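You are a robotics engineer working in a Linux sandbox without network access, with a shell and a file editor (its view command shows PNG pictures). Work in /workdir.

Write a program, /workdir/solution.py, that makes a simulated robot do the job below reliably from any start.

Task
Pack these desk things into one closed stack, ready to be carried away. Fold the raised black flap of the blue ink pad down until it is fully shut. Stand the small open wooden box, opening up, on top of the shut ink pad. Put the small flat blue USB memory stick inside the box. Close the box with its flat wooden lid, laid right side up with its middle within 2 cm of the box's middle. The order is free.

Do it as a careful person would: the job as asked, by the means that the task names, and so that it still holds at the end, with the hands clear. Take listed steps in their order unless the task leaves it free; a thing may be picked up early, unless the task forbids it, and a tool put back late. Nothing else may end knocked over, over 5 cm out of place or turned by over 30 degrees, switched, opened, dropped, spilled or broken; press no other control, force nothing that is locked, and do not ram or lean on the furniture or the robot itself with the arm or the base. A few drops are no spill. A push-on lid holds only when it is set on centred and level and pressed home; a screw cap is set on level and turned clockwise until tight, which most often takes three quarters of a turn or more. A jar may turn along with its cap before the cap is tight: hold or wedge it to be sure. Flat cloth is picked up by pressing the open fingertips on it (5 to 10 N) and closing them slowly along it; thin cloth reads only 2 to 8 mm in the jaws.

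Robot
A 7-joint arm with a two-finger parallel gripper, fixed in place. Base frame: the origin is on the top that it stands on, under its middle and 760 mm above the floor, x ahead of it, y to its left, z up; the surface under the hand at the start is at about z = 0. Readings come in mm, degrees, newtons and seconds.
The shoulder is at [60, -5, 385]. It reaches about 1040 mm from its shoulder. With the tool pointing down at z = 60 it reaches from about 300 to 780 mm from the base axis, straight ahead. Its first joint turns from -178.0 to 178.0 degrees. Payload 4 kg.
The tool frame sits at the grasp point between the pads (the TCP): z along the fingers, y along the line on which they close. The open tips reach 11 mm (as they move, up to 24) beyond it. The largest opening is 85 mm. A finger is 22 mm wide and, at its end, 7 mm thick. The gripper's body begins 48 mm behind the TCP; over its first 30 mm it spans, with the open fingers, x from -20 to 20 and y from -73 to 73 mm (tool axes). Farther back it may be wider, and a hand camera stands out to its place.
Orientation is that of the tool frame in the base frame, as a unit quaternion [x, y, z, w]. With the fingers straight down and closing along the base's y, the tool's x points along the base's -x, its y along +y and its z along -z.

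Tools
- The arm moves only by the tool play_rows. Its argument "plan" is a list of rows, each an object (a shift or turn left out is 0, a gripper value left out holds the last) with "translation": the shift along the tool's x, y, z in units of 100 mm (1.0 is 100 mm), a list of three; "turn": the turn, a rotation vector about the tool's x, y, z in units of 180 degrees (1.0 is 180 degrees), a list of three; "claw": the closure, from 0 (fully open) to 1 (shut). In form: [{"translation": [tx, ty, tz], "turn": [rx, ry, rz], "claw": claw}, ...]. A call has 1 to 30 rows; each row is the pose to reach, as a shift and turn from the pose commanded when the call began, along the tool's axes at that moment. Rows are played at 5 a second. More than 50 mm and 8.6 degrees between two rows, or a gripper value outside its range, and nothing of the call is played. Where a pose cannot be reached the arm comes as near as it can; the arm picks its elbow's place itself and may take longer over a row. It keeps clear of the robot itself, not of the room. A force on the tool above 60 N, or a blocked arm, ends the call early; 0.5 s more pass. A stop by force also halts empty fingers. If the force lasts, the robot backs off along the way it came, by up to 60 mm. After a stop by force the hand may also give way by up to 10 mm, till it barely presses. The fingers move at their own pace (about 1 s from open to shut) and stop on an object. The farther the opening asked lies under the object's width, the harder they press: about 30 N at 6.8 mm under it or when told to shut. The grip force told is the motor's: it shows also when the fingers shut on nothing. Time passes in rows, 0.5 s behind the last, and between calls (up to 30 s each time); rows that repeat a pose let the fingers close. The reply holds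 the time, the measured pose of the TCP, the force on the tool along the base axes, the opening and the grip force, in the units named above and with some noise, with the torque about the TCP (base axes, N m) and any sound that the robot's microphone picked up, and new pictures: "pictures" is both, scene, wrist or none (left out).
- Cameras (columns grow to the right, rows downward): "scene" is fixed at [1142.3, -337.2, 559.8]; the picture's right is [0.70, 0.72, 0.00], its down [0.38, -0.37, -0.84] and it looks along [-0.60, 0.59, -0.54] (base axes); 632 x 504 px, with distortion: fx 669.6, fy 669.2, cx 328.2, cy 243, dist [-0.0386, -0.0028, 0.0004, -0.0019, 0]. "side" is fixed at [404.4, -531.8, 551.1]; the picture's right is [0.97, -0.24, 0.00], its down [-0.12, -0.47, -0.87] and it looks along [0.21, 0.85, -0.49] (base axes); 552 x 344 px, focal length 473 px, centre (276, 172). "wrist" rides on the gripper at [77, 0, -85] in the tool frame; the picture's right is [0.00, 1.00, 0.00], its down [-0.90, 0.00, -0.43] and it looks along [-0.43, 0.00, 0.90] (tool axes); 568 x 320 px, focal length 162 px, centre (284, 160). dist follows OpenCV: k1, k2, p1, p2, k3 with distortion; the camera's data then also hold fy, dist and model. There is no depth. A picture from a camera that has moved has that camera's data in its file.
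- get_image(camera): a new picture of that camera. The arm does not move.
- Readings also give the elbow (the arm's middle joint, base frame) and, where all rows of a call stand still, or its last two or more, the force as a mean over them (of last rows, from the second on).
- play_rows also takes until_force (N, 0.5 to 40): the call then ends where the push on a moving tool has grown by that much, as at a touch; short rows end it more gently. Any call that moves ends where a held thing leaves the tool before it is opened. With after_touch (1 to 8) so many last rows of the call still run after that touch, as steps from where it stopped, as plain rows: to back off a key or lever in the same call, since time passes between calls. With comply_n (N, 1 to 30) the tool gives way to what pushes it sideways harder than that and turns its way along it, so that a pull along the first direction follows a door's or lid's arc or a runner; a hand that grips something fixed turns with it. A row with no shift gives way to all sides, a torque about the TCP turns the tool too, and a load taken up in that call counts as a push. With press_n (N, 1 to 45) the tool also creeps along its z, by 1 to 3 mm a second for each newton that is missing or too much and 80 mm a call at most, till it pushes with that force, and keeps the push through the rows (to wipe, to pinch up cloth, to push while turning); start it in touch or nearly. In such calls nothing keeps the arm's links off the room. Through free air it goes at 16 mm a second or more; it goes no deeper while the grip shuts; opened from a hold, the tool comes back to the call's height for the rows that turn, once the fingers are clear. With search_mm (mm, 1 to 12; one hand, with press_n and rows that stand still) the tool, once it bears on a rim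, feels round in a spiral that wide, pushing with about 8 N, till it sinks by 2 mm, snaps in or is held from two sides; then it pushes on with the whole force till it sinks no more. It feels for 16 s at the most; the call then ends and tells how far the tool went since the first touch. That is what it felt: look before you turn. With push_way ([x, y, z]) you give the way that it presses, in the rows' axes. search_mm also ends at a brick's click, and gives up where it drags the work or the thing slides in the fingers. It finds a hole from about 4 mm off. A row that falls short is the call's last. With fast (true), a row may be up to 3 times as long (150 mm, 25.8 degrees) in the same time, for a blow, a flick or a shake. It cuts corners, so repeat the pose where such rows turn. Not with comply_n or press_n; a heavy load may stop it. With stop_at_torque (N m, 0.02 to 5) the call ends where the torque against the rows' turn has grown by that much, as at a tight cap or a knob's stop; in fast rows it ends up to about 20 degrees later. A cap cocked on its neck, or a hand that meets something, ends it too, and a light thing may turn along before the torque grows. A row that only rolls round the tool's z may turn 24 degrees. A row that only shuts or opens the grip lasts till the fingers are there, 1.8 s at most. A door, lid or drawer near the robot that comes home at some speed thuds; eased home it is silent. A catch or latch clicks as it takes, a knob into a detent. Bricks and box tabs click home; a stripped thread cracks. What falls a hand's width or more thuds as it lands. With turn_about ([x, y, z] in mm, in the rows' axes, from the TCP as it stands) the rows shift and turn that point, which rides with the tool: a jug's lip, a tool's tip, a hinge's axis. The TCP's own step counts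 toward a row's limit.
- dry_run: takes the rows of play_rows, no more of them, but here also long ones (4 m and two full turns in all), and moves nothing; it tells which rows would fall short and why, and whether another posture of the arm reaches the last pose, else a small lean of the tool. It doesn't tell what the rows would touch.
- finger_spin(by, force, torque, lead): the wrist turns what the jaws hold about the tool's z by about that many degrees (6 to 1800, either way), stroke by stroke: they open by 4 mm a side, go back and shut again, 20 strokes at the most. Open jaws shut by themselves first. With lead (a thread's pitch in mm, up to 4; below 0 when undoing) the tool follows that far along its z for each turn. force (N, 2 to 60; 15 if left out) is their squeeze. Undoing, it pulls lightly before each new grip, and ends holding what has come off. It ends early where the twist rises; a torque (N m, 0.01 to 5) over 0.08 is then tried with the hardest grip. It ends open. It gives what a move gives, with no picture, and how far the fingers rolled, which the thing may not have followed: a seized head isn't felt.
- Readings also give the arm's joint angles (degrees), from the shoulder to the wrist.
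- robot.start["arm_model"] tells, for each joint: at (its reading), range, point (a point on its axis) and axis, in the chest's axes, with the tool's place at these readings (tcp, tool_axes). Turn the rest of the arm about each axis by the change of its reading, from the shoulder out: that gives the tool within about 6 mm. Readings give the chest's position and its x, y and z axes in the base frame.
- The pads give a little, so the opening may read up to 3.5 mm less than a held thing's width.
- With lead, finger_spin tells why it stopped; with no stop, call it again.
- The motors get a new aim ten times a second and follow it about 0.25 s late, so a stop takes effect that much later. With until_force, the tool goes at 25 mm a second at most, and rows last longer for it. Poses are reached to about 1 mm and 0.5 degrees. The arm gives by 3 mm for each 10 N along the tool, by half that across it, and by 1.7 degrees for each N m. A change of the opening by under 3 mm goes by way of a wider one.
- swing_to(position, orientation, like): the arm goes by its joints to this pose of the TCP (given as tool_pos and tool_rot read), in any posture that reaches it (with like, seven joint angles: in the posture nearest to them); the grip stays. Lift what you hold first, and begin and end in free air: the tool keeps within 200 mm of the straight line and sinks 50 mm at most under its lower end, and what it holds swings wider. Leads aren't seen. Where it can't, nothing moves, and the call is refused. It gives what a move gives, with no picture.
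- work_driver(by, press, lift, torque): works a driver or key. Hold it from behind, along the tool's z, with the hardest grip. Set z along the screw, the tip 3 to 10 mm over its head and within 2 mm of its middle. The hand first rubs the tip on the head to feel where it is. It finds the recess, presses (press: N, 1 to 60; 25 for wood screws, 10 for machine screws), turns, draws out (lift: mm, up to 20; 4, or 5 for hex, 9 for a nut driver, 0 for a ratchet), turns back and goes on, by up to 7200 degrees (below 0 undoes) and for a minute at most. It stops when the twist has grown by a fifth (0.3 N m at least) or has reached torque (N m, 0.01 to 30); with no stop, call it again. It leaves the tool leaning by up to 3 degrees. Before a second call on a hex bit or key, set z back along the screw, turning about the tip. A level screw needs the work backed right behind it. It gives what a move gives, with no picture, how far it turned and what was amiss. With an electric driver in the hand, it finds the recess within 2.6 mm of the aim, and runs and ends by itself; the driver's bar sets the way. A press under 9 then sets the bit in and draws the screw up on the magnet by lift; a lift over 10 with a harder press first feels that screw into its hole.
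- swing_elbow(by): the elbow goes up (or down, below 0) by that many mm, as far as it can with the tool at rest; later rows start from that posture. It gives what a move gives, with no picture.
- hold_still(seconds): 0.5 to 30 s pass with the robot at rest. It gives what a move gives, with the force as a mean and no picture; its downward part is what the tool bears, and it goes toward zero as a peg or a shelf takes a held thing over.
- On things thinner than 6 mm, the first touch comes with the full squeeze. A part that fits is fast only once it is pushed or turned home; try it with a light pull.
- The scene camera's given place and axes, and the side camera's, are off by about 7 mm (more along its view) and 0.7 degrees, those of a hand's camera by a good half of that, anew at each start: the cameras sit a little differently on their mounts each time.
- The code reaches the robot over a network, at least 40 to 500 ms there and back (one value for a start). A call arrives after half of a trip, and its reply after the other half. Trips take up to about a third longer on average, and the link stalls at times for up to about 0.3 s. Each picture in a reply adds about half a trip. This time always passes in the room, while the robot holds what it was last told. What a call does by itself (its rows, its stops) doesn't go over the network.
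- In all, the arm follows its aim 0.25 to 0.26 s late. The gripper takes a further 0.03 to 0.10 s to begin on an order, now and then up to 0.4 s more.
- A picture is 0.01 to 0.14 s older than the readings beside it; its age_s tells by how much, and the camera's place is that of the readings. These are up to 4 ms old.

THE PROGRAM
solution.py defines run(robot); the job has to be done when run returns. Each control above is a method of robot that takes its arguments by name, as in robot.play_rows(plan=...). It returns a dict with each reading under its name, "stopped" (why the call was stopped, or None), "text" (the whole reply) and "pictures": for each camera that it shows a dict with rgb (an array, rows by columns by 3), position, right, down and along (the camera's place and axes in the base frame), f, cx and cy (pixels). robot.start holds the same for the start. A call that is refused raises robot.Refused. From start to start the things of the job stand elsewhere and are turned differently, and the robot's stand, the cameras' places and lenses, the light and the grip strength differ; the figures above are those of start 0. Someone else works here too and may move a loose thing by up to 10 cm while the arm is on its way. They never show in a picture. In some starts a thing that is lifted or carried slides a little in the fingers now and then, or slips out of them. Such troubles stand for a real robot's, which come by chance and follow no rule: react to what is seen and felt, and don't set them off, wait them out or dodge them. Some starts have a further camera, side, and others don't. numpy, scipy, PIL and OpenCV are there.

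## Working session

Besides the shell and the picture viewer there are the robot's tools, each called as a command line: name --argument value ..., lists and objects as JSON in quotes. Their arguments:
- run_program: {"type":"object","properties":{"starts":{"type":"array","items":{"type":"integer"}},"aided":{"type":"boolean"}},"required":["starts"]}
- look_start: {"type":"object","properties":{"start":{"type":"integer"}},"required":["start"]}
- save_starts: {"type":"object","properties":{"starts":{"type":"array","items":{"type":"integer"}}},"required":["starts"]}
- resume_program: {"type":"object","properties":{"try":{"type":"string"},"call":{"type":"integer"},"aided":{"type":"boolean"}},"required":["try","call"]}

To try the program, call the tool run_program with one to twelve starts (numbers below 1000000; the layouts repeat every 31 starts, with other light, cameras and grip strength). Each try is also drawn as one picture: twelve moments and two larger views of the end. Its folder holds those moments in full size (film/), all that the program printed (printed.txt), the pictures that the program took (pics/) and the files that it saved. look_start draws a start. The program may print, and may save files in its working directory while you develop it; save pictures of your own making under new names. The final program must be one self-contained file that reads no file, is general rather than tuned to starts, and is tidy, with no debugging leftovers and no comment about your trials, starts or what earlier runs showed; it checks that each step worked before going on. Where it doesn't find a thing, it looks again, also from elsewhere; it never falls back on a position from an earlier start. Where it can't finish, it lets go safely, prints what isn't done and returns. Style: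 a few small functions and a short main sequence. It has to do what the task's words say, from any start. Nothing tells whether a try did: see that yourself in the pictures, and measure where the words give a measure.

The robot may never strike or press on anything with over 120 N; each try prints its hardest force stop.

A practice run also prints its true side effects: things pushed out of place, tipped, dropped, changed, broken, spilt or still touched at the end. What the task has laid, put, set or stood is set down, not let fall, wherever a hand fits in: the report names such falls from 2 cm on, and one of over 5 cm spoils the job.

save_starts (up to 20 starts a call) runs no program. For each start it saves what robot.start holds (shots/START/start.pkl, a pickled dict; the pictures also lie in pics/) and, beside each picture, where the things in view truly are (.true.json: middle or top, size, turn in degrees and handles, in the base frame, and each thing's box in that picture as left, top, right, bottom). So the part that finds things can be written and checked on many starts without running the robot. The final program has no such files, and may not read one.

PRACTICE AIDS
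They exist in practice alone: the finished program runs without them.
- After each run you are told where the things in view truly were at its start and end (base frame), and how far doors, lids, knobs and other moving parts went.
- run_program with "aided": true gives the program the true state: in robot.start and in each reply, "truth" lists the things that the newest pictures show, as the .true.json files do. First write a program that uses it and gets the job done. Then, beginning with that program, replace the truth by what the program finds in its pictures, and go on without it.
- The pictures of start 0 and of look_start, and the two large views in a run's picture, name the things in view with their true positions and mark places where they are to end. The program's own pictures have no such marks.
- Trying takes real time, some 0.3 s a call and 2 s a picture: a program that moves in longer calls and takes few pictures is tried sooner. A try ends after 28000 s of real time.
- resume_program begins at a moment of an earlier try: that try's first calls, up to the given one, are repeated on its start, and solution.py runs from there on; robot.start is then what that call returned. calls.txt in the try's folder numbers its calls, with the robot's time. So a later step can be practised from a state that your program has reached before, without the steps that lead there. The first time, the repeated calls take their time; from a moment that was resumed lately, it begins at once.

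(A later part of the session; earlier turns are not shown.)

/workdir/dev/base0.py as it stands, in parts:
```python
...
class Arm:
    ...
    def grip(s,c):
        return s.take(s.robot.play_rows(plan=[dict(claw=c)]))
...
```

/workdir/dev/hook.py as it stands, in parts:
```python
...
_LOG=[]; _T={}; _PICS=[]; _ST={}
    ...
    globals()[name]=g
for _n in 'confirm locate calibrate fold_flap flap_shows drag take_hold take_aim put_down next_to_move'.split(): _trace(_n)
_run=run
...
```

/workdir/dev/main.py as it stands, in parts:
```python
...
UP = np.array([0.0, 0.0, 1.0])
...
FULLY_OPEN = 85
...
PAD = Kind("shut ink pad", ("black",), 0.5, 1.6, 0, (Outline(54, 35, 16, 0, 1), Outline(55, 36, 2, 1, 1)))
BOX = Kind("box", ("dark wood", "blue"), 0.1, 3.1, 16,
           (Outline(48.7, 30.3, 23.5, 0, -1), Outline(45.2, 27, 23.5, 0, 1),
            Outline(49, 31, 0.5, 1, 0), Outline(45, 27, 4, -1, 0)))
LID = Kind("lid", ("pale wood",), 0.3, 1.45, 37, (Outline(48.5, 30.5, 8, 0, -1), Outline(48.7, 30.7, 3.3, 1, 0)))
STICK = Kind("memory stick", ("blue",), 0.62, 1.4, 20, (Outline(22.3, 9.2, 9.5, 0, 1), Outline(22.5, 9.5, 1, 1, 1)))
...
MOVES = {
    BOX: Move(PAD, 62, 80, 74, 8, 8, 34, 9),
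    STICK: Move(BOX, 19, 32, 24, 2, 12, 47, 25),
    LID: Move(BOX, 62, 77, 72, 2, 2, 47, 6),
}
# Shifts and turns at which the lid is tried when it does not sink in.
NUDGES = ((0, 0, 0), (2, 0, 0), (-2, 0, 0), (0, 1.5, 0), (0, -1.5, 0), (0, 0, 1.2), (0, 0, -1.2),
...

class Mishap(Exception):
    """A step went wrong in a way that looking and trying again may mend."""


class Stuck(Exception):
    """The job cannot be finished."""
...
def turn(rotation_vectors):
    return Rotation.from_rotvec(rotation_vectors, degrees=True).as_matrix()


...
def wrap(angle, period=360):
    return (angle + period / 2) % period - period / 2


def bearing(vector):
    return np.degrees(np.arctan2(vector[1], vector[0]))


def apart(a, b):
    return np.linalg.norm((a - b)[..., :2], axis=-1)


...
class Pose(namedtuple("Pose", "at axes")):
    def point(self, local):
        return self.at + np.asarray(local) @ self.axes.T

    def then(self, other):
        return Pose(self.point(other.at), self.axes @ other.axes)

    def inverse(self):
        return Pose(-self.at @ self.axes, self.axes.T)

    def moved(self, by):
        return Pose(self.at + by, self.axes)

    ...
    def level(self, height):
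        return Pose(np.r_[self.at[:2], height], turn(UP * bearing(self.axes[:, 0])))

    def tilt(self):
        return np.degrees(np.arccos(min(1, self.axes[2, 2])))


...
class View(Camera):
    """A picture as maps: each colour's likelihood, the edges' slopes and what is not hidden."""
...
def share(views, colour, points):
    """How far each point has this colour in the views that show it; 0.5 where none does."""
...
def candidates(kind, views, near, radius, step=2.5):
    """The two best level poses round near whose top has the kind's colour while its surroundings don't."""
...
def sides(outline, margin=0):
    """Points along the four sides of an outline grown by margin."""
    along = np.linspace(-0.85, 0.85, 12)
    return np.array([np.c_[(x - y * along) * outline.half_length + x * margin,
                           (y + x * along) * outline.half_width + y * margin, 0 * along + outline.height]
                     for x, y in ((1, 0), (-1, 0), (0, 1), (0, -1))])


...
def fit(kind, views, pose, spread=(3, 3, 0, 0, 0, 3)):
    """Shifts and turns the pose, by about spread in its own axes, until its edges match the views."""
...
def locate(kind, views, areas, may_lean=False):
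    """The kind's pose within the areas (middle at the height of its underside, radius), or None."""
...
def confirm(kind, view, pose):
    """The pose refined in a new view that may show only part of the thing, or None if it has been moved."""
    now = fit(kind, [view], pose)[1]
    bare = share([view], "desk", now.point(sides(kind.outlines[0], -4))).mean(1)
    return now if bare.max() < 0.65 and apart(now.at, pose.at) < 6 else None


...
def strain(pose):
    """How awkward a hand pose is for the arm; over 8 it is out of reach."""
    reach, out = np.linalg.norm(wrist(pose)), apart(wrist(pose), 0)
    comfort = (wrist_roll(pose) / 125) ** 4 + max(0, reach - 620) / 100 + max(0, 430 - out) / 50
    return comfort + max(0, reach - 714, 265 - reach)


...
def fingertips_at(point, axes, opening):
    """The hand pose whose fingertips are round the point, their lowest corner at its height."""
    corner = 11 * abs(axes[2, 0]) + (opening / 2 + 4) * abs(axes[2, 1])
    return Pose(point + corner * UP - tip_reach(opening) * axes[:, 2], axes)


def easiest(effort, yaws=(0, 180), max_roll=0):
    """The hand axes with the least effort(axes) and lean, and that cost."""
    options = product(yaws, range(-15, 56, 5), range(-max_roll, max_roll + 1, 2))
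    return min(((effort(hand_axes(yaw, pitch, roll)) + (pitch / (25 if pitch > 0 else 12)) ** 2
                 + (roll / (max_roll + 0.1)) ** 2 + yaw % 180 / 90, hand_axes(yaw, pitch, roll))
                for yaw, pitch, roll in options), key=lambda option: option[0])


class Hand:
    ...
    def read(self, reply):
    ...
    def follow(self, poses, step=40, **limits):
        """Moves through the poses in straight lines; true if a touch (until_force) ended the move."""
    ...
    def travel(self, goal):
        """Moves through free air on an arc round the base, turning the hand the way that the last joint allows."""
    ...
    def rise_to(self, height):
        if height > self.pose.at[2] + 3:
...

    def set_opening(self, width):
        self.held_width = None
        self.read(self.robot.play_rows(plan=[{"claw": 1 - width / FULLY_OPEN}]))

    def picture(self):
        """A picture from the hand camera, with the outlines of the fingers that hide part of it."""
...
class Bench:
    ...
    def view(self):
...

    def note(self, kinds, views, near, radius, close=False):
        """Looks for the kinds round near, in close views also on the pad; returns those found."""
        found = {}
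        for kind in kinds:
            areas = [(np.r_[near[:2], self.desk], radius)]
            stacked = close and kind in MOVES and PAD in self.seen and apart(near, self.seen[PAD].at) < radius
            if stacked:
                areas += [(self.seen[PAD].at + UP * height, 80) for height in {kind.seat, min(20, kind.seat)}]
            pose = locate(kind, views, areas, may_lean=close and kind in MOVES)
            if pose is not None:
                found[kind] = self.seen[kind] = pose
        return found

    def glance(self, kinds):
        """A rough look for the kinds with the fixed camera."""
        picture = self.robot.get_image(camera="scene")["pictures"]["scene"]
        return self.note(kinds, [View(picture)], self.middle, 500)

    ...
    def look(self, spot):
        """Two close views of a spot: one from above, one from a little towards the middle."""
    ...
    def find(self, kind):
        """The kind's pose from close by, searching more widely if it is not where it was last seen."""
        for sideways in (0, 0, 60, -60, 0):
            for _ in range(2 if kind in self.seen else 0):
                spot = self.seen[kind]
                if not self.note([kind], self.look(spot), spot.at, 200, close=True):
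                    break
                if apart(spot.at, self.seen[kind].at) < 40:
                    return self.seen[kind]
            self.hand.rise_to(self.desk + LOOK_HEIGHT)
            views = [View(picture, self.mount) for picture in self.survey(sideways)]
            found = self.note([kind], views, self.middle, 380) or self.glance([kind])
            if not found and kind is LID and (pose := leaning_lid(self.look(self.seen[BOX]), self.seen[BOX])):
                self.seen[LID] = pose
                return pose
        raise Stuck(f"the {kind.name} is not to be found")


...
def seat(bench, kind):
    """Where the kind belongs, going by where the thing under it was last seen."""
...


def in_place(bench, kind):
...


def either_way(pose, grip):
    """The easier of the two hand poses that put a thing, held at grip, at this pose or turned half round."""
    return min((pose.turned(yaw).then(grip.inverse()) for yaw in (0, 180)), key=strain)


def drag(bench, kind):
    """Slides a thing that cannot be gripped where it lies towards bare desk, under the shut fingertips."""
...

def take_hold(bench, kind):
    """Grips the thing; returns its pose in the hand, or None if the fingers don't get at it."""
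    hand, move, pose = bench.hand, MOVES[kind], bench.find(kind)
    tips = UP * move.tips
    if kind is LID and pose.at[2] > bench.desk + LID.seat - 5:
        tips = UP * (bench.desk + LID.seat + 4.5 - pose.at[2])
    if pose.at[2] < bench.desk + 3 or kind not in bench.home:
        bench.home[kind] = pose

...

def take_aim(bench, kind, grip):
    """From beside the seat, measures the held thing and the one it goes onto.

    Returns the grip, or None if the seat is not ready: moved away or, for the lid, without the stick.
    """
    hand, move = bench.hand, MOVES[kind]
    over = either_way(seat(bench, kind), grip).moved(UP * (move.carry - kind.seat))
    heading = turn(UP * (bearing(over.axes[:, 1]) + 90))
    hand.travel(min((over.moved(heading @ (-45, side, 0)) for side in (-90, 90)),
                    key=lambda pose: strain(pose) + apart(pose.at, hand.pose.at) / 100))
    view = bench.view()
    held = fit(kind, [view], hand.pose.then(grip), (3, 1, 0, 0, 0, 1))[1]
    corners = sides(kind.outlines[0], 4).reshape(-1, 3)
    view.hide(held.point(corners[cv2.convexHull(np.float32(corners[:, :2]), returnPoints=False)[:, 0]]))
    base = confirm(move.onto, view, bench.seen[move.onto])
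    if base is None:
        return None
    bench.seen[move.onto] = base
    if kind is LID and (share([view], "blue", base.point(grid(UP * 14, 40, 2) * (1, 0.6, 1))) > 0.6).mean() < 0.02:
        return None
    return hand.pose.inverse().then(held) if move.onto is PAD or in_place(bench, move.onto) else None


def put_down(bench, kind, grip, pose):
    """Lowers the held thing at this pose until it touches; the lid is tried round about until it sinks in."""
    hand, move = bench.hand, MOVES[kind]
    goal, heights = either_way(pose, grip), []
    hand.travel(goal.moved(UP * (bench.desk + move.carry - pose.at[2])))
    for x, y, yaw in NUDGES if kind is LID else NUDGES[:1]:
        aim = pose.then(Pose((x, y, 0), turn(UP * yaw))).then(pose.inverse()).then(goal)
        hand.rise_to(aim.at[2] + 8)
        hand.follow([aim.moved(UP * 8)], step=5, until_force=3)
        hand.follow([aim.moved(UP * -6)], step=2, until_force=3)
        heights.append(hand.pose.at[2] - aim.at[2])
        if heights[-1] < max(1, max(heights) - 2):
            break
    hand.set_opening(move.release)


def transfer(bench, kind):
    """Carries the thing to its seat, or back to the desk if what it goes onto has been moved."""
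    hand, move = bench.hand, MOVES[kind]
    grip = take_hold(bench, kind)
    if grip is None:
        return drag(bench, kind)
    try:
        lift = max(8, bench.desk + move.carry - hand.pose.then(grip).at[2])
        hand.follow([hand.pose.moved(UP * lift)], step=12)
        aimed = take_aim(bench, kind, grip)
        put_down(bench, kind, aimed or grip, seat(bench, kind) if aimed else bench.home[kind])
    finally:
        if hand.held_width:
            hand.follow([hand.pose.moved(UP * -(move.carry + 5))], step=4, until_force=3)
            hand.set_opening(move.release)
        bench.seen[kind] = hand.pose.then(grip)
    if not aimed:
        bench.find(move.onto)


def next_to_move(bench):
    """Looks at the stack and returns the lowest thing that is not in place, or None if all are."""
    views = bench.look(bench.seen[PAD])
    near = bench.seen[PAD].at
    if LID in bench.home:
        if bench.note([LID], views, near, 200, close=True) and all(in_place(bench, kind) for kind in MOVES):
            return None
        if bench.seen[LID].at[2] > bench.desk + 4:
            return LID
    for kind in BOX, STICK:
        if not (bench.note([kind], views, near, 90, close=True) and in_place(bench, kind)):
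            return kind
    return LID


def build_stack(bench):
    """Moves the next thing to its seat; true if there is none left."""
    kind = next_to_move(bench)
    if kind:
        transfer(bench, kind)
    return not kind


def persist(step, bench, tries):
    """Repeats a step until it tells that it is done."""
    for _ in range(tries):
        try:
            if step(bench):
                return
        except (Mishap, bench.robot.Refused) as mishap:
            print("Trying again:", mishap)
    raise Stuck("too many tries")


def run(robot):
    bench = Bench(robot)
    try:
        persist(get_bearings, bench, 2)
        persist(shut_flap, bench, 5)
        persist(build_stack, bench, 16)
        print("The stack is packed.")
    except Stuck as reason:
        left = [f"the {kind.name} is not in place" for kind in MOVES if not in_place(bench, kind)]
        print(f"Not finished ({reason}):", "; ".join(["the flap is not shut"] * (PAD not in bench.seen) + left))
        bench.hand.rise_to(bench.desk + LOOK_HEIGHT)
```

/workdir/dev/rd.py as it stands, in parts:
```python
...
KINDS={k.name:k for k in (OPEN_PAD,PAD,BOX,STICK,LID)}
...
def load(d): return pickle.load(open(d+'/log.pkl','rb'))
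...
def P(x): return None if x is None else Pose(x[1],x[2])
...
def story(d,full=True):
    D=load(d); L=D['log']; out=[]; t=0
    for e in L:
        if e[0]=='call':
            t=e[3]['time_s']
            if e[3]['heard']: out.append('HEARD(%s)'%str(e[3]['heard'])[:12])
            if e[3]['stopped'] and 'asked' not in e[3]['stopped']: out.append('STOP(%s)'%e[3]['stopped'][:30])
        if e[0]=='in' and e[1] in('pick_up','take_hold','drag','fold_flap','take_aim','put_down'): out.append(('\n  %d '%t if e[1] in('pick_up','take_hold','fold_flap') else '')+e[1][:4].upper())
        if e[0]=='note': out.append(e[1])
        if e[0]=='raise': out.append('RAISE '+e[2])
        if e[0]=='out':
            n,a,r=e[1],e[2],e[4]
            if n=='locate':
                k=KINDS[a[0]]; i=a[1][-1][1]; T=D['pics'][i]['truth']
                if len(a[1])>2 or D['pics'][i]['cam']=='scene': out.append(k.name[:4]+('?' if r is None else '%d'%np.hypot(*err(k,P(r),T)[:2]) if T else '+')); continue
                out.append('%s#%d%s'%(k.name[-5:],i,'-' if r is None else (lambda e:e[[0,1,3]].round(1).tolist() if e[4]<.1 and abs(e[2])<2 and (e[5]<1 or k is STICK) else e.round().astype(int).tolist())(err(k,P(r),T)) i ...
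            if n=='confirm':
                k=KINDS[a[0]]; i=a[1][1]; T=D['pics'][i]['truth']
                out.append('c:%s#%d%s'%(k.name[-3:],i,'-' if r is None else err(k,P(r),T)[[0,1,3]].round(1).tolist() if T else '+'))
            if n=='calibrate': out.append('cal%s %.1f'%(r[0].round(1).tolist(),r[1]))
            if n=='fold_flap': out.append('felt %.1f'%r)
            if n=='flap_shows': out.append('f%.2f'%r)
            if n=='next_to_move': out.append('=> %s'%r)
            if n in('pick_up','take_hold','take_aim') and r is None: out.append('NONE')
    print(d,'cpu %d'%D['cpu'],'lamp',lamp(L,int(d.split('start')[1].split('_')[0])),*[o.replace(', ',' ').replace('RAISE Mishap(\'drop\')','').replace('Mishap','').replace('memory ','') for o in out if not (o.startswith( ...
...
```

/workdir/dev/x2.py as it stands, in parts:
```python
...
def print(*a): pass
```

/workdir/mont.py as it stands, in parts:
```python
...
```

View /workdir/runs/020_start123/film.png

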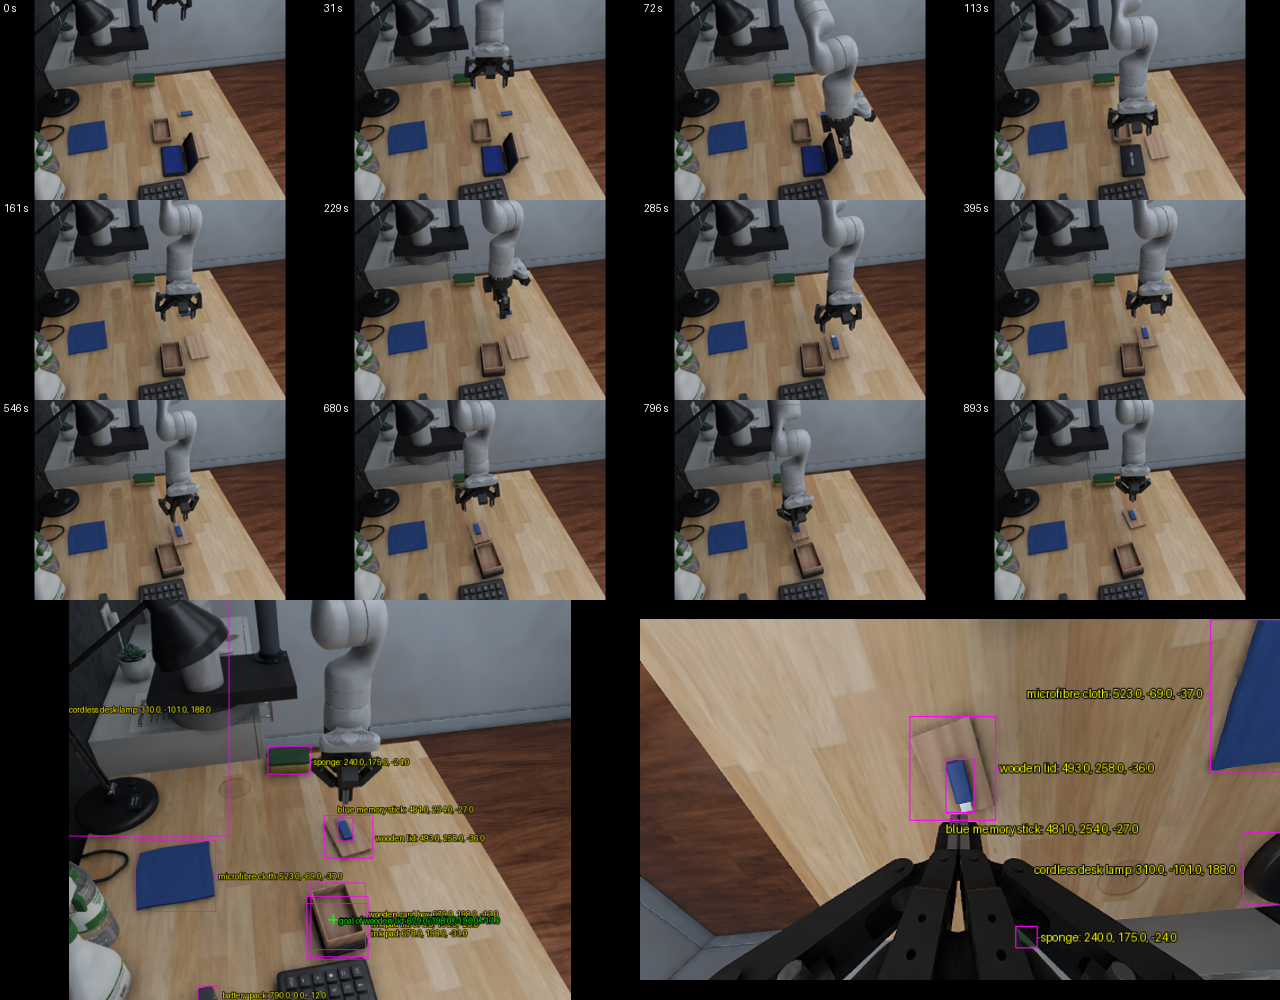

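```bash
cd /workdir
cat > dev/t14.py <<'EOF'
import sys; sys.path[:0]=['dev','.']
from rd import *
R={}
for d in sorted(glob.glob('runs/01[78]_start*')+glob.glob('runs/020_start*')):
    if not os.path.exists(d+'/log.pkl'): continue
    D=load(d); desk=0
    for e in D['log']:
        if e[0]=='out' and e[1]=='calibrate': desk=e[4][1]
        if e[0]=='out' and e[1]=='locate' and e[2][0] in (STICK.name,BOX.name) and len(e[2][1])==2 and e[4]:
            k=KINDS[e[2][0]]; p=P(e[4]); i=e[2][1][-1][1]
            if p.at[2]>desk+4 or p.tilt()>1: continue
            V=[View(D['pics'][v[1]]['pic'],v[2]) for v in e[2][1]]
            g=next(candidates(k,V,p.at+8*UP,30))[1]
            a=fit(k,V,p)[0]; b,q=fit(k,V,g)
            pale=share(V,'pale wood',q.point(sides(k.outlines[0],8)*(1,1,0))).mean(1)
            on='123' in d and k is STICK and i>=31
            R.setdefault((k.name,on),[]).append((b/a,pale.mean(),pale.max()))
for key,v in R.items():
    v=np.array(v); print(key,len(v),'ratio',np.percentile(v[:,0],[0,10,50,90,100]).round(2).tolist(),'pale',np.percentile(v[:,1],[0,50,90,100]).round(2).tolist())
O={}
for d in sorted(glob.glob('runs/01[789]_start*')+glob.glob('runs/020_start*')):
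    L=load(d)['log']; last=None
    for e in L:
        if e[0]=='call': last=e[3]['opening']
        if e[0]=='in' and e[1]=='take_aim': op=last
        if e[0]=='out' and e[1]=='take_aim': O.setdefault(e[2][1],[]).append(op)
for k,v in O.items(): print(k,len(v),np.percentile(v,[0,5,50,95,100]).tolist())
EOF
time python dev/t14.py
```

```text
('box', False) 37 ratio [0.71, 0.76, 0.81, 0.85, 1.0] pale [0.07, 0.21, 0.36, 0.58]
('memory stick', False) 44 ratio [0.78, 0.81, 0.88, 0.96, 1.0] pale [0.03, 0.15, 0.3, 0.33]
('memory stick', True) 11 ratio [1.06, 1.07, 1.08, 1.09, 1.11] pale [0.55, 0.65, 0.7, 0.71]
box 43 [61.7, 61.8, 62.1, 62.79, 64.3]
memory stick 34 [18.5, 18.565, 19.0, 19.4, 19.5]
lid 45 [61.6, 61.8, 62.1, 62.3, 62.5]
real	1m44.939s
user	1m37.728s
sys	0m2.572s
```

```bash
cd /workdir && cp dev/main.py dev/main_v3.py && python - <<'EOF'
p='dev/main.py'
s=open(p).read()
def rep(old,new):
    global s
    assert s.count(old)==1,old
    s=s.replace(old,new)
a=s.index("# Shifts and turns at which the lid is tried"); b=s.index("\n\nclass Mishap")
s=s[:a]+s[b:]
a=s.index("    def note(self, kinds"); b=s.index("    def glance(")
s=s[:a]+'''    def perches(self, kind, views, near, radius):
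        """The areas round near where the kind may lie higher than the desk: on the stack or on the lid."""
        areas = []
        if PAD in self.seen and apart(near, self.seen[PAD].at) < radius:
            areas += [(self.seen[PAD].at + UP * height, 80) for height in {kind.seat, min(20, kind.seat)}]
        if kind is not LID and (lid := locate(LID, views, [(np.r_[near[:2], self.desk], 100)])):
            areas.append((lid.point(UP * LID.outlines[0].height), 55))
        return areas

    def note(self, kinds, views, near, radius, close=False):
        """Looks for the kinds round near, in close views also leaning or off the desk; returns those found."""
        found = {}
        for kind in kinds:
            loose = close and kind in MOVES
            areas = [(np.r_[near[:2], self.desk], radius)] + (self.perches(kind, views, near, radius) if loose else [])
            if pose := locate(kind, views, areas, may_lean=loose):
                found[kind] = self.seen[kind] = pose
        return found

'''+s[b:]
rep('''        raise Stuck(f"the {kind.name} is not to be found")''','''        self.seen.pop(kind, None)
        raise Stuck(f"the {kind.name} is not to be found")''')

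a=s.index("def take_hold("); b=s.index("def take_aim(")
s=s[:a]+'''def plan_grasp(bench, kind, pose, tips):
    """The easiest hand pose to take the thing with the fingertips at tips and seat it; None if there is none."""
    move = MOVES[kind]

    def effort(axes):
        hold = fingertips_at(tips, axes, move.width)
        return strain(pose.then(hold)) + strain(either_way(seat(bench, kind), hold.inverse()))

    cost, axes = easiest(effort, max_roll=move.roll)
    return pose.then(fingertips_at(tips, axes, move.width)) if cost < 12 and pose.tilt() < 25 else None


def take_hold(bench, kind):
    """Grips the thing; returns its pose in the hand, or None if the fingers don't get at it."""
    hand, move, pose = bench.hand, MOVES[kind], bench.find(kind)
    tips = UP * (bench.desk + BOX.seat + 25 - pose.at[2] if on_rim(bench, pose) else move.tips)
    if pose.at[2] < bench.desk + 3 or kind not in bench.home:
        bench.home[kind] = pose
    grasp = plan_grasp(bench, kind, pose, tips)
    if grasp is None:
        return None
    blocked = hand.reach_round(grasp, pose, move.opening)
    pose = confirm(kind, bench.view(), pose)
    if pose is None:
        raise Mishap(f"the {kind.name} is not where it was")
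    if blocked:
        return None
    hand.set_opening(move.width - 9)
    if not -5 < hand.opening - move.width < 4:
        hand.set_opening(move.opening)
        return None
    hand.held_width, grip = hand.opening, hand.pose.inverse().then(pose)
    upright = abs(grip.axes[1, 2]) < 0.05
    return grip.moved((0, -grip.point(tips)[1], 0)) if upright else grip


'''+s[b:]
rep('''def either_way(pose, grip):''','''def on_rim(bench, pose):
    return pose.at[2] > bench.desk + LID.seat - 5


def covers_box(bench):
    """Whether the lid lies on the box so nearly right that a squeeze from the sides will line the two up."""
    off = seat(bench, LID).inverse().then(bench.seen[LID])
    return all(abs(off.at) < (5, 18, 5)) and max(abs(wrap(bearing(off.axes[:, 0]), 180)), off.tilt()) < 8


def either_way(pose, grip):''')
rep('''    def set_opening(self, width):''','''    def reach_round(self, grasp, thing, opening):
        """Comes down from above until the open fingers are at grasp; true if something is in their way."""
        self.travel(grasp.moved(UP * 60))
        self.set_opening(opening)
        return self.follow([grasp.moved(20 * thing.axes[:, 2]), grasp], step=5, until_force=4)

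    def set_opening(self, width):''')
a=s.index("def put_down("); b=s.index("def transfer(")
s=s[:a]+'''def put_down(bench, kind, grip, pose):
    """Lowers the held thing at this pose until it touches, and lets it go."""
    hand, move, goal = bench.hand, MOVES[kind], either_way(pose, grip)
    hand.travel(goal.moved(UP * (bench.desk + move.carry - pose.at[2])))
    if not hand.follow([goal.moved(UP * 8)], step=5, until_force=3):
        hand.follow([goal.moved(UP * -6)], step=2, until_force=3)
    hand.set_opening(move.release)


'''+s[b:]
rep('''    if grip is None:
        return drag(bench, kind)
''','''    if grip is None:
        if not (kind is LID and on_rim(bench, bench.seen[LID])):
            drag(bench, kind)
        return
''')
rep('''def next_to_move(bench):''','''def square_up(bench):
    """Squeezes the lid and the box into line and slides the two to the middle of the pad."""
    hand, box, middle = bench.hand, bench.seen[BOX], seat(bench, BOX)
    both = box.moved(box.axes[:, 1] * box.inverse().point(bench.seen[LID].at)[1] / 2)
    grasp = plan_grasp(bench, BOX, both, UP * MOVES[BOX].tips)
    hand.rise_to(bench.desk + 90)
    if grasp is None or hand.reach_round(grasp, both, FULLY_OPEN):
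        return
    hand.set_opening(MOVES[BOX].width - 4)
    shift = middle.at - hand.pose.then(grasp.inverse()).then(both).at
    hand.follow([hand.pose.moved(shift * (1, 1, 0) + UP)], step=2, until_force=5)
    hand.set_opening(FULLY_OPEN)
    bench.seen[BOX] = hand.pose.then(grasp.inverse()).then(both).level(middle.at[2])


def next_to_move(bench):''')
rep('''    if kind:
        transfer(bench, kind)
    return not kind
''','''    if kind and not (kind is LID and covers_box(bench)):
        transfer(bench, kind)
    if kind is LID and covers_box(bench):
        square_up(bench)
    return not kind
''')
rep("persist(build_stack, bench, 16)","persist(build_stack, bench, 24)")
open(p,'w').write(s)
t=open('dev/hook.py').read().replace("put_down next_to_move","put_down square_up next_to_move"); open('dev/hook.py','w').write(t)
t=open('dev/rd.py').read().replace("'take_aim','put_down'): out.append","'take_aim','put_down','square_up'): out.append").replace("+e[1][:4].upper())","+e[1][-4:].upper())"); open('dev/rd.py','w').write(t)
EOF
grep -n "def transfer" -A48 dev/main.py; awk 'length>120' dev/main.py; cat dev/main.py dev/hook.py > solution.py; python -c "import solution"
```

```text
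716:def transfer(bench, kind):
717-    """Carries the thing to its seat, or back to the desk if what it goes onto has been moved."""
718-    hand, move = bench.hand, MOVES[kind]
719-    grip = take_hold(bench, kind)
720-    if grip is None:
721-        if not (kind is LID and on_rim(bench, bench.seen[LID])):
722-            drag(bench, kind)
723-        return
724-    try:
725-        lift = max(8, bench.desk + move.carry - hand.pose.then(grip).at[2])
726-        hand.follow([hand.pose.moved(UP * lift)], step=12)
727-        aimed = take_aim(bench, kind, grip)
728-        put_down(bench, kind, aimed or grip, seat(bench, kind) if aimed else bench.home[kind])
729-    finally:
730-        if hand.held_width:
731-            hand.follow([hand.pose.moved(UP * -(move.carry + 5))], step=4, until_force=3)
732-            hand.set_opening(move.release)
733-        bench.seen[kind] = hand.pose.then(grip)
734-    if not aimed:
735-        bench.find(move.onto)
736-
737-
738-def square_up(bench):
739-    """Squeezes the lid and the box into line and slides the two to the middle of the pad."""
740-    hand, box, middle = bench.hand, bench.seen[BOX], seat(bench, BOX)
741-    both = box.moved(box.axes[:, 1] * box.inverse().point(bench.seen[LID].at)[1] / 2)
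742-    grasp = plan_grasp(bench, BOX, both, UP * MOVES[BOX].tips)
743-    hand.rise_to(bench.desk + 90)
744-    if grasp is None or hand.reach_round(grasp, both, FULLY_OPEN):
745-        return
746-    hand.set_opening(MOVES[BOX].width - 4)
747-    shift = middle.at - hand.pose.then(grasp.inverse()).then(both).at
748-    hand.follow([hand.pose.moved(shift * (1, 1, 0) + UP)], step=2, until_force=5)
749-    hand.set_opening(FULLY_OPEN)
750-    bench.seen[BOX] = hand.pose.then(grasp.inverse()).then(both).level(middle.at[2])
751-
752-
753-def next_to_move(bench):
754-    """Looks at the stack and returns the lowest thing that is not in place, or None if all are."""
755-    views = bench.look(bench.seen[PAD])
756-    near = bench.seen[PAD].at
757-    if LID in bench.home:
758-        if bench.note([LID], views, near, 200, close=True) and all(in_place(bench, kind) for kind in MOVES):
759-            return None
760-        if bench.seen[LID].at[2] > bench.desk + 4:
761-            return LID
762-    for kind in BOX, STICK:
763-        if not (bench.note([kind], views, near, 90, close=True) and in_place(bench, kind)):
764-            return kind
```

```bash
cd /workdir && python - <<'EOF'
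p='dev/main.py'
s=open(p).read()
def rep(old,new):
    global s
    assert s.count(old)==1,old
    s=s.replace(old,new)
rep('''    if not hand.follow([goal.moved(UP * 8)], step=5, until_force=3):
        hand.follow([goal.moved(UP * -6)], step=2, until_force=3)
''','''    hand.follow([goal.moved(UP * 8)], step=5, until_force=3)
    hand.follow([goal.moved(UP * -6)], step=2, until_force=3)
''')
a=s.index("def square_up("); b=s.index("def persist(")
s=s[:a]+'''def square_up(bench):
    """If the lid covers the box, squeezes the two into line and slides them to the pad's middle; true if so."""
    if not covers_box(bench):
        return False
    hand, box, middle = bench.hand, bench.seen[BOX], seat(bench, BOX)
    both = box.moved(box.axes[:, 1] * box.inverse().point(bench.seen[LID].at)[1] / 2)
    grasp = plan_grasp(bench, BOX, both, UP * MOVES[BOX].tips)
    hand.rise_to(bench.desk + 90)
    if grasp is None or hand.reach_round(grasp, both, FULLY_OPEN):
        return False
    grip = grasp.inverse().then(both)
    hand.set_opening(MOVES[BOX].width - 4)
    hand.follow([hand.pose.moved(middle.at + UP - hand.pose.then(grip).at)], step=2, until_force=5)
    hand.set_opening(FULLY_OPEN)
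    bench.seen[BOX] = hand.pose.then(grip).level(middle.at[2])
    return True


def next_to_move(bench):
    """Looks at the stack and returns the lowest thing that is not in place, or None if all are."""
    views, near = bench.look(bench.seen[PAD]), bench.seen[PAD].at
    if LID in bench.home:
        lid = bench.note([LID], views, near, 200, close=True).get(LID) or bench.find(LID)
        if lid.at[2] > bench.desk + 4:
            return None if all(in_place(bench, kind) for kind in MOVES) else LID
    for kind in BOX, STICK:
        if not (bench.note([kind], views, near, 90, close=True) and in_place(bench, kind)):
            return kind
    return LID


def build_stack(bench):
    """Moves the next thing to its seat; true if there is none left."""
    kind = next_to_move(bench)
    if kind is LID:
        if not square_up(bench):
            transfer(bench, LID)
            square_up(bench)
    elif kind:
        transfer(bench, kind)
    return not kind


'''+s[b:]
rep('''    off = seat(bench, LID).inverse().then(bench.seen[LID])
    return all(''','''    if LID not in bench.seen:
        return False
    off = seat(bench, LID).inverse().then(bench.seen[LID])
    return all(''')
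open(p,'w').write(s)
EOF
cat > dev/x3.py <<'EOF'

# forced troubles: box and stick dropped on the lid; lid let go askew; lid and box shoved together
_ta=take_aim; _pd=put_down; _N={BOX:1,STICK:2,LID:4}; _R=[None]
def _rnd(bench):
    if _R[0] is None: _R[0]=np.random.default_rng(int(abs(bench.mount[0])*1e4))
    return _R[0]
def _say(bench,what,n):
    bench.hand.robot.hold_still(seconds=1); bench.hand.picture()
    _LOG.append(('note','%s %s tilt %s #%d'%(what,np.round(_T[n]['centre']).tolist(),_T[n]['tilt'],len(_PICS)-1)))
    raise Mishap('drop')
def take_aim(bench,kind,grip):
    hand=bench.hand
    if kind is not LID and _N[kind]>0:
        _N[kind]-=1; r=_rnd(bench); to=bench.seen[LID].point((r.uniform(-30,30),r.uniform(-22,22),0))
        hand.travel(hand.pose.moved((to-hand.pose.then(grip).at)*(1,1,0)))
        hand.set_opening(MOVES[kind].width+10); _say(bench,'DROP',{BOX:'wooden card box',STICK:'blue memory stick'}[kind])
    return _ta(bench,kind,grip)
def put_down(bench,kind,grip,pose):
    hand=bench.hand
    if kind is LID and _N[LID]>0 and pose.at[2]>bench.desk+30:
        r=_rnd(bench); _N[LID]-=1; y=r.choice([-1,1])*r.uniform(8,14); mode=r.integers(3); _N[LID]=0
        if mode==0: _pd(bench,kind,grip,pose.then(Pose((r.uniform(-2,2),y,0),turn(UP*r.uniform(-4,4))))); _say(bench,'ASKEW%.0f'%y,'wooden lid')
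        _pd(bench,kind,grip,pose); hand.follow([hand.pose.moved(-14*UP)],step=4); hand.set_opening(58)
        hand.follow([hand.pose.moved(pose.axes@(8*(mode==2),y,1))],step=3); hand.set_opening(80); _say(bench,'SHOVE%d/%.0f'%(mode,y),'wooden lid')
    return _pd(bench,kind,grip,pose)
def print(*a): pass
EOF
cat dev/main.py dev/hook.py dev/x3.py > solution.py; python -c "import solution"; awk 'length>120' dev/main.py
```

```text
(no output)
```

run_program --starts '[123,107,4,17,24]' --aided true

```text
start 123: the program ran to its end; ended at 574 s after 331 calls; force stops 0; side effects: none; picture: runs/021_start123/film.png
truly, at the start (base frame, mm): ink pad lid middle [683.0, 268.0, 1.0], turned to 110.1 degrees (shut 0.0, open 180.0); wooden card box middle [551.0, 200.0, -28.0], turned 175.0 degrees; ink pad middle [678.0, 214.0, -33.0], turned -6.0 degrees; blue memory stick middle [480.0, 308.0, -35.0], turned 180.0 degrees; wooden lid middle [640.0, 305.0, -36.0], turned 180.0 degrees; sponge middle [240.0, 175.0, -24.0]
truly, at the end (base frame, mm): ink pad lid middle [678.0, 208.0, -26.0], turned to -0.0 degrees (shut 0.0, open 180.0); wooden card box middle [678.0, 215.0, -12.0], turned 178.0 degrees; ink pad middle [678.0, 208.0, -33.0], turned -2.0 degrees; blue memory stick middle [682.0, 216.0, -15.0], turned 89.0 degrees; wooden lid middle [678.0, 215.0, 1.0], turned 178.0 degrees; battery pack middle [790.0, 0.0, -12.0], turned 180.0 degrees; microfibre cloth middle [523.0, -69.0, -37.0]; battery pack middle [800.0, -70.0, -12.0], turned -170.0 degrees; keyboard middle [970.0, 165.0, -27.0], turned -179.0 degrees; spray bottle trigger middle [695.0, -137.0, 140.0], turned to -0.0 degrees (shut 0.0, open 20.0); battery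 charger middle [880.0, -50.0, -23.0], turned 180.0 degrees; spray bottle middle [725.0, -145.0, 72.0], turned -15.0 degrees; orange memory stick middle [980.0, 41.0, -35.0], turned -160.0 degrees; water bottle middle [630.0, -180.0, 67.0], turned 180.0 degrees; lid middle [630.0, -180.0, 170.0], turned 180.0 degrees; sponge middle [240.0, 175.0, -24.0]
truly, parts that move: ink pad lid turns from 0 (shut) to 180 (open) degrees: 110.1 at the start, -0 to 110.1 on the way, -0 at the end; spray bottle trigger turns from 0 (shut) to 20 (open) degrees: -0 at the start, -0 to -0 on the way, -0 at the end

start 107: the program ran to its end; ended at 425 s after 317 calls; force stops 0; side effects: none; picture: runs/021_start107/film.png
truly, at the start (base frame, mm): ink pad lid middle [602.0, 145.0, 41.0], turned to 110.1 degrees (shut 0.0, open 180.0); wooden card box middle [622.0, 336.0, 12.0], turned 34.0 degrees; ink pad middle [627.0, 194.0, 7.0], turned 153.0 degrees; blue memory stick middle [620.0, 92.0, 5.0], turned 0.0 degrees; wooden lid middle [448.0, 12.0, 4.0], turned 0.0 degrees; spray bottle trigger middle [405.0, 537.0, 180.0], turned to -0.0 degrees (shut 0.0, open 20.0); lid middle [470.0, 580.0, 210.0], turned 0.0 degrees; microfibre cloth middle [577.0, 469.0, 3.0]; battery pack middle [310.0, 400.0, 28.0], turned 0.0 degrees; water bottle middle [470.0, 580.0, 107.0], turned 0.0 degrees; spray bottle middle [375.0, 545.0, 112.0], turned 165.0 degrees; sponge middle [860.0, 225.0, 16.0]; cordless desk lamp middle [790.0, 501.0, 228.0], turned 0.0 degrees; battery pack middle [300.0, 470.0, 28.0], turned 10.0 degrees; desk mains plug middle [580.0, 688.0, 170.0], turned 0.0 degrees
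truly, at the end (base frame, mm): ink pad lid middle [627.0, 195.0, 14.0], turned to -0.0 degrees (shut 0.0, open 180.0); wooden card box middle [626.0, 195.0, 28.0], turned -27.0 degrees; ink pad middle [627.0, 195.0, 7.0], turned 153.0 degrees; blue memory stick middle [622.0, 198.0, 25.0], turned 63.0 degrees; wooden lid middle [627.0, 197.0, 43.0], turned -26.0 degrees; sponge middle [860.0, 225.0, 16.0]; microfibre cloth middle [577.0, 469.0, 3.0]; battery pack middle [310.0, 400.0, 28.0], turned 0.0 degrees; cordless desk lamp middle [790.0, 501.0, 228.0], turned 0.0 degrees; spray bottle trigger middle [405.0, 537.0, 180.0], turned to -0.0 degrees (shut 0.0, open 20.0); water bottle middle [470.0, 580.0, 107.0], turned 0.0 degrees; lid middle [470.0, 580.0, 210.0], turned 0.0 degrees; battery pack middle [300.0, 470.0, 28.0], turned 10.0 degrees; spray bottle middle [375.0, 545.0, 112.0], turned 165.0 degrees; desk lamp switch middle [837.0, 573.0, 22.0], slid to -0.0 (shut 0.0, open 2.0); desk mains cord middle [617.0, 637.0, 13.0]
truly, parts that move: ink pad lid turns from 0 (shut) to 180 (open) degrees: 110.1 at the start, -0 to 110.1 on the way, -0 at the end; spray bottle trigger turns from 0 (shut) to 20 (open) degrees: -0 at the start, -0 to -0 on the way, -0 at the end; desk lamp switch slides from 0 (shut) to 2 (open) mm: -0 at the start, -0 to -0 on the way, -0 at the end

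start 4: the program ran to its end; ended at 572 s after 341 calls; force stops 0; side effects: none; picture: runs/021_start4/film.png
truly, at the start (base frame, mm): ink pad lid middle [500.0, 123.0, 41.0], turned to 110.1 degrees (shut 0.0, open 180.0); wooden card box middle [564.0, 352.0, 12.0], turned -12.0 degrees; ink pad middle [555.0, 126.0, 7.0], turned 93.0 degrees; blue memory stick middle [620.0, 92.0, 5.0], turned 0.0 degrees; wooden lid middle [437.0, 25.0, 4.0], turned 0.0 degrees; spray bottle trigger middle [405.0, 537.0, 180.0], turned to -0.0 degrees (shut 0.0, open 20.0); lid middle [470.0, 580.0, 210.0], turned 0.0 degrees; battery pack middle [310.0, 400.0, 28.0], turned 0.0 degrees; spray bottle middle [375.0, 545.0, 112.0], turned 165.0 degrees; battery pack middle [300.0, 470.0, 28.0], turned 10.0 degrees; water bottle middle [470.0, 580.0, 107.0], turned 0.0 degrees; microfibre cloth middle [577.0, 469.0, 3.0]; battery charger middle [220.0, 450.0, 17.0], turned 0.0 degrees; desk mains plug middle [580.0, 688.0, 170.0], turned 0.0 degrees; keyboard middle [130.0, 235.0, 13.0], turned 1.0 degrees; orange memory stick middle [120.0, 358.0, 5.0], turned 20.0 degrees
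truly, at the end (base frame, mm): ink pad lid middle [556.0, 126.0, 14.0], turned to -0.0 degrees (shut 0.0, open 180.0); wooden card box middle [555.0, 128.0, 28.0], turned 93.0 degrees; ink pad middle [556.0, 126.0, 7.0], turned 93.0 degrees; blue memory stick middle [555.0, 131.0, 25.0], turned -1.0 degrees; wooden lid middle [555.0, 127.0, 41.0], turned 92.0 degrees; sponge middle [860.0, 225.0, 16.0]; microfibre cloth middle [577.0, 469.0, 3.0]; battery pack middle [310.0, 400.0, 28.0], turned 0.0 degrees; battery pack middle [300.0, 470.0, 28.0], turned 10.0 degrees
truly, parts that move: ink pad lid turns from 0 (shut) to 180 (open) degrees: 110.1 at the start, -0 to 110.1 on the way, -0 at the end; spray bottle trigger turns from 0 (shut) to 20 (open) degrees: -0 at the start, -0 to -0 on the way, -0 at the end

start 17: the program ran to its end; ended at 569 s after 410 calls; force stops 0; side effects: none; picture: runs/021_start17/film.png
truly, at the start (base frame, mm): ink pad lid middle [410.0, 254.0, 41.0], turned to 110.1 degrees (shut 0.0, open 180.0); wooden card box middle [615.0, 291.0, 12.0], turned 32.0 degrees; ink pad middle [454.0, 286.0, 7.0], turned 126.0 degrees; blue memory stick middle [620.0, 92.0, 5.0], turned 0.0 degrees; wooden lid middle [412.0, 57.0, 4.0], turned 0.0 degrees; spray bottle trigger middle [405.0, 537.0, 180.0], turned to -0.0 degrees (shut 0.0, open 20.0); lid middle [470.0, 580.0, 210.0], turned 0.0 degrees; battery pack middle [310.0, 400.0, 28.0], turned 0.0 degrees; spray bottle middle [375.0, 545.0, 112.0], turned 165.0 degrees; microfibre cloth middle [577.0, 469.0, 3.0]; water bottle middle [470.0, 580.0, 107.0], turned 0.0 degrees; battery pack middle [300.0, 470.0, 28.0], turned 10.0 degrees; desk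 mains plug middle [580.0, 688.0, 170.0], turned 0.0 degrees; battery charger middle [220.0, 450.0, 17.0], turned 0.0 degrees; cordless desk lamp middle [790.0, 501.0, 228.0], turned 0.0 degrees
truly, at the end (base frame, mm): ink pad lid middle [454.0, 287.0, 14.0], turned to -0.0 degrees (shut 0.0, open 180.0); wooden card box middle [453.0, 286.0, 28.0], turned -55.0 degrees; ink pad middle [454.0, 287.0, 7.0], turned 126.0 degrees; blue memory stick middle [455.0, 281.0, 25.0], turned 34.0 degrees; wooden lid middle [452.0, 287.0, 41.0], turned 125.0 degrees; battery pack middle [310.0, 400.0, 28.0], turned 0.0 degrees; microfibre cloth middle [577.0, 469.0, 3.0]; battery pack middle [300.0, 470.0, 28.0], turned 10.0 degrees; spray bottle trigger middle [405.0, 537.0, 180.0], turned to -0.0 degrees (shut 0.0, open 20.0); spray bottle middle [375.0, 545.0, 112.0], turned 165.0 degrees; water bottle middle [470.0, 580.0, 107.0], turned 0.0 degrees; battery charger middle [220.0, 450.0, 17.0], turned 0.0 degrees; lid middle [470.0, 580.0, 210.0], turned 0.0 degrees; keyboard middle [130.0, 235.0, 13.0], turned 1.0 degrees; orange memory stick middle [120.0, 358.0, 5.0], turned 20.0 degrees; desk mains cord middle [617.0, 637.0, 13.0]
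truly, parts that move: ink pad lid turns from 0 (shut) to 180 (open) degrees: 110.1 at the start, -0 to 110.1 on the way, -0 at the end; spray bottle trigger turns from 0 (shut) to 20 (open) degrees: -0 at the start, -0 to -0 on the way, -0 at the end; backup key slides from 0 (shut) to 2 (open) mm: -0 at the start, -0 to -0 on the way, -0 at the end

start 24: the program ran to its end; ended at 398 s after 287 calls; force stops 0; side effects: none; picture: runs/021_start24/film.png
truly, at the start (base frame, mm): ink pad lid middle [477.0, 131.0, 41.0], turned to 110.1 degrees (shut 0.0, open 180.0); wooden card box middle [617.0, 246.0, 12.0], turned -111.0 degrees; ink pad middle [423.0, 123.0, 7.0], turned -82.0 degrees; blue memory stick middle [620.0, 92.0, 5.0], turned 0.0 degrees; wooden lid middle [540.0, 92.0, 4.0], turned 0.0 degrees; sponge middle [860.0, 225.0, 16.0]
truly, at the end (base frame, mm): ink pad lid middle [422.0, 125.0, 14.0], turned to -0.0 degrees (shut 0.0, open 180.0); wooden card box middle [423.0, 123.0, 28.0], turned -83.0 degrees; ink pad middle [422.0, 125.0, 7.0], turned -82.0 degrees; blue memory stick middle [422.0, 126.0, 25.0], turned -174.0 degrees; wooden lid middle [424.0, 124.0, 41.0], turned 97.0 degrees; battery pack middle [310.0, 400.0, 28.0], turned 0.0 degrees; keyboard middle [130.0, 235.0, 13.0], turned 1.0 degrees; battery pack middle [300.0, 470.0, 28.0], turned 10.0 degrees; orange memory stick middle [120.0, 358.0, 5.0], turned 20.0 degrees; microfibre cloth middle [577.0, 469.0, 3.0]; battery charger middle [220.0, 450.0, 17.0], turned 0.0 degrees; spray bottle trigger middle [405.0, 537.0, 180.0], turned to -0.0 degrees (shut 0.0, open 20.0); spray bottle middle [375.0, 545.0, 112.0], turned 165.0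 degrees
truly, parts that move: ink pad lid turns from 0 (shut) to 180 (open) degrees: 110.1 at the start, -0 to 110.1 on the way, -0 at the end; spray bottle trigger turns from 0 (shut) to 20 (open) degrees: -0 at the start, -0 to -0 on the way, -0 at the end; desk lamp switch slides from 0 (shut) to 2 (open) mm: -0 at the start, -0 to -0 on the way, -0 at the end
```

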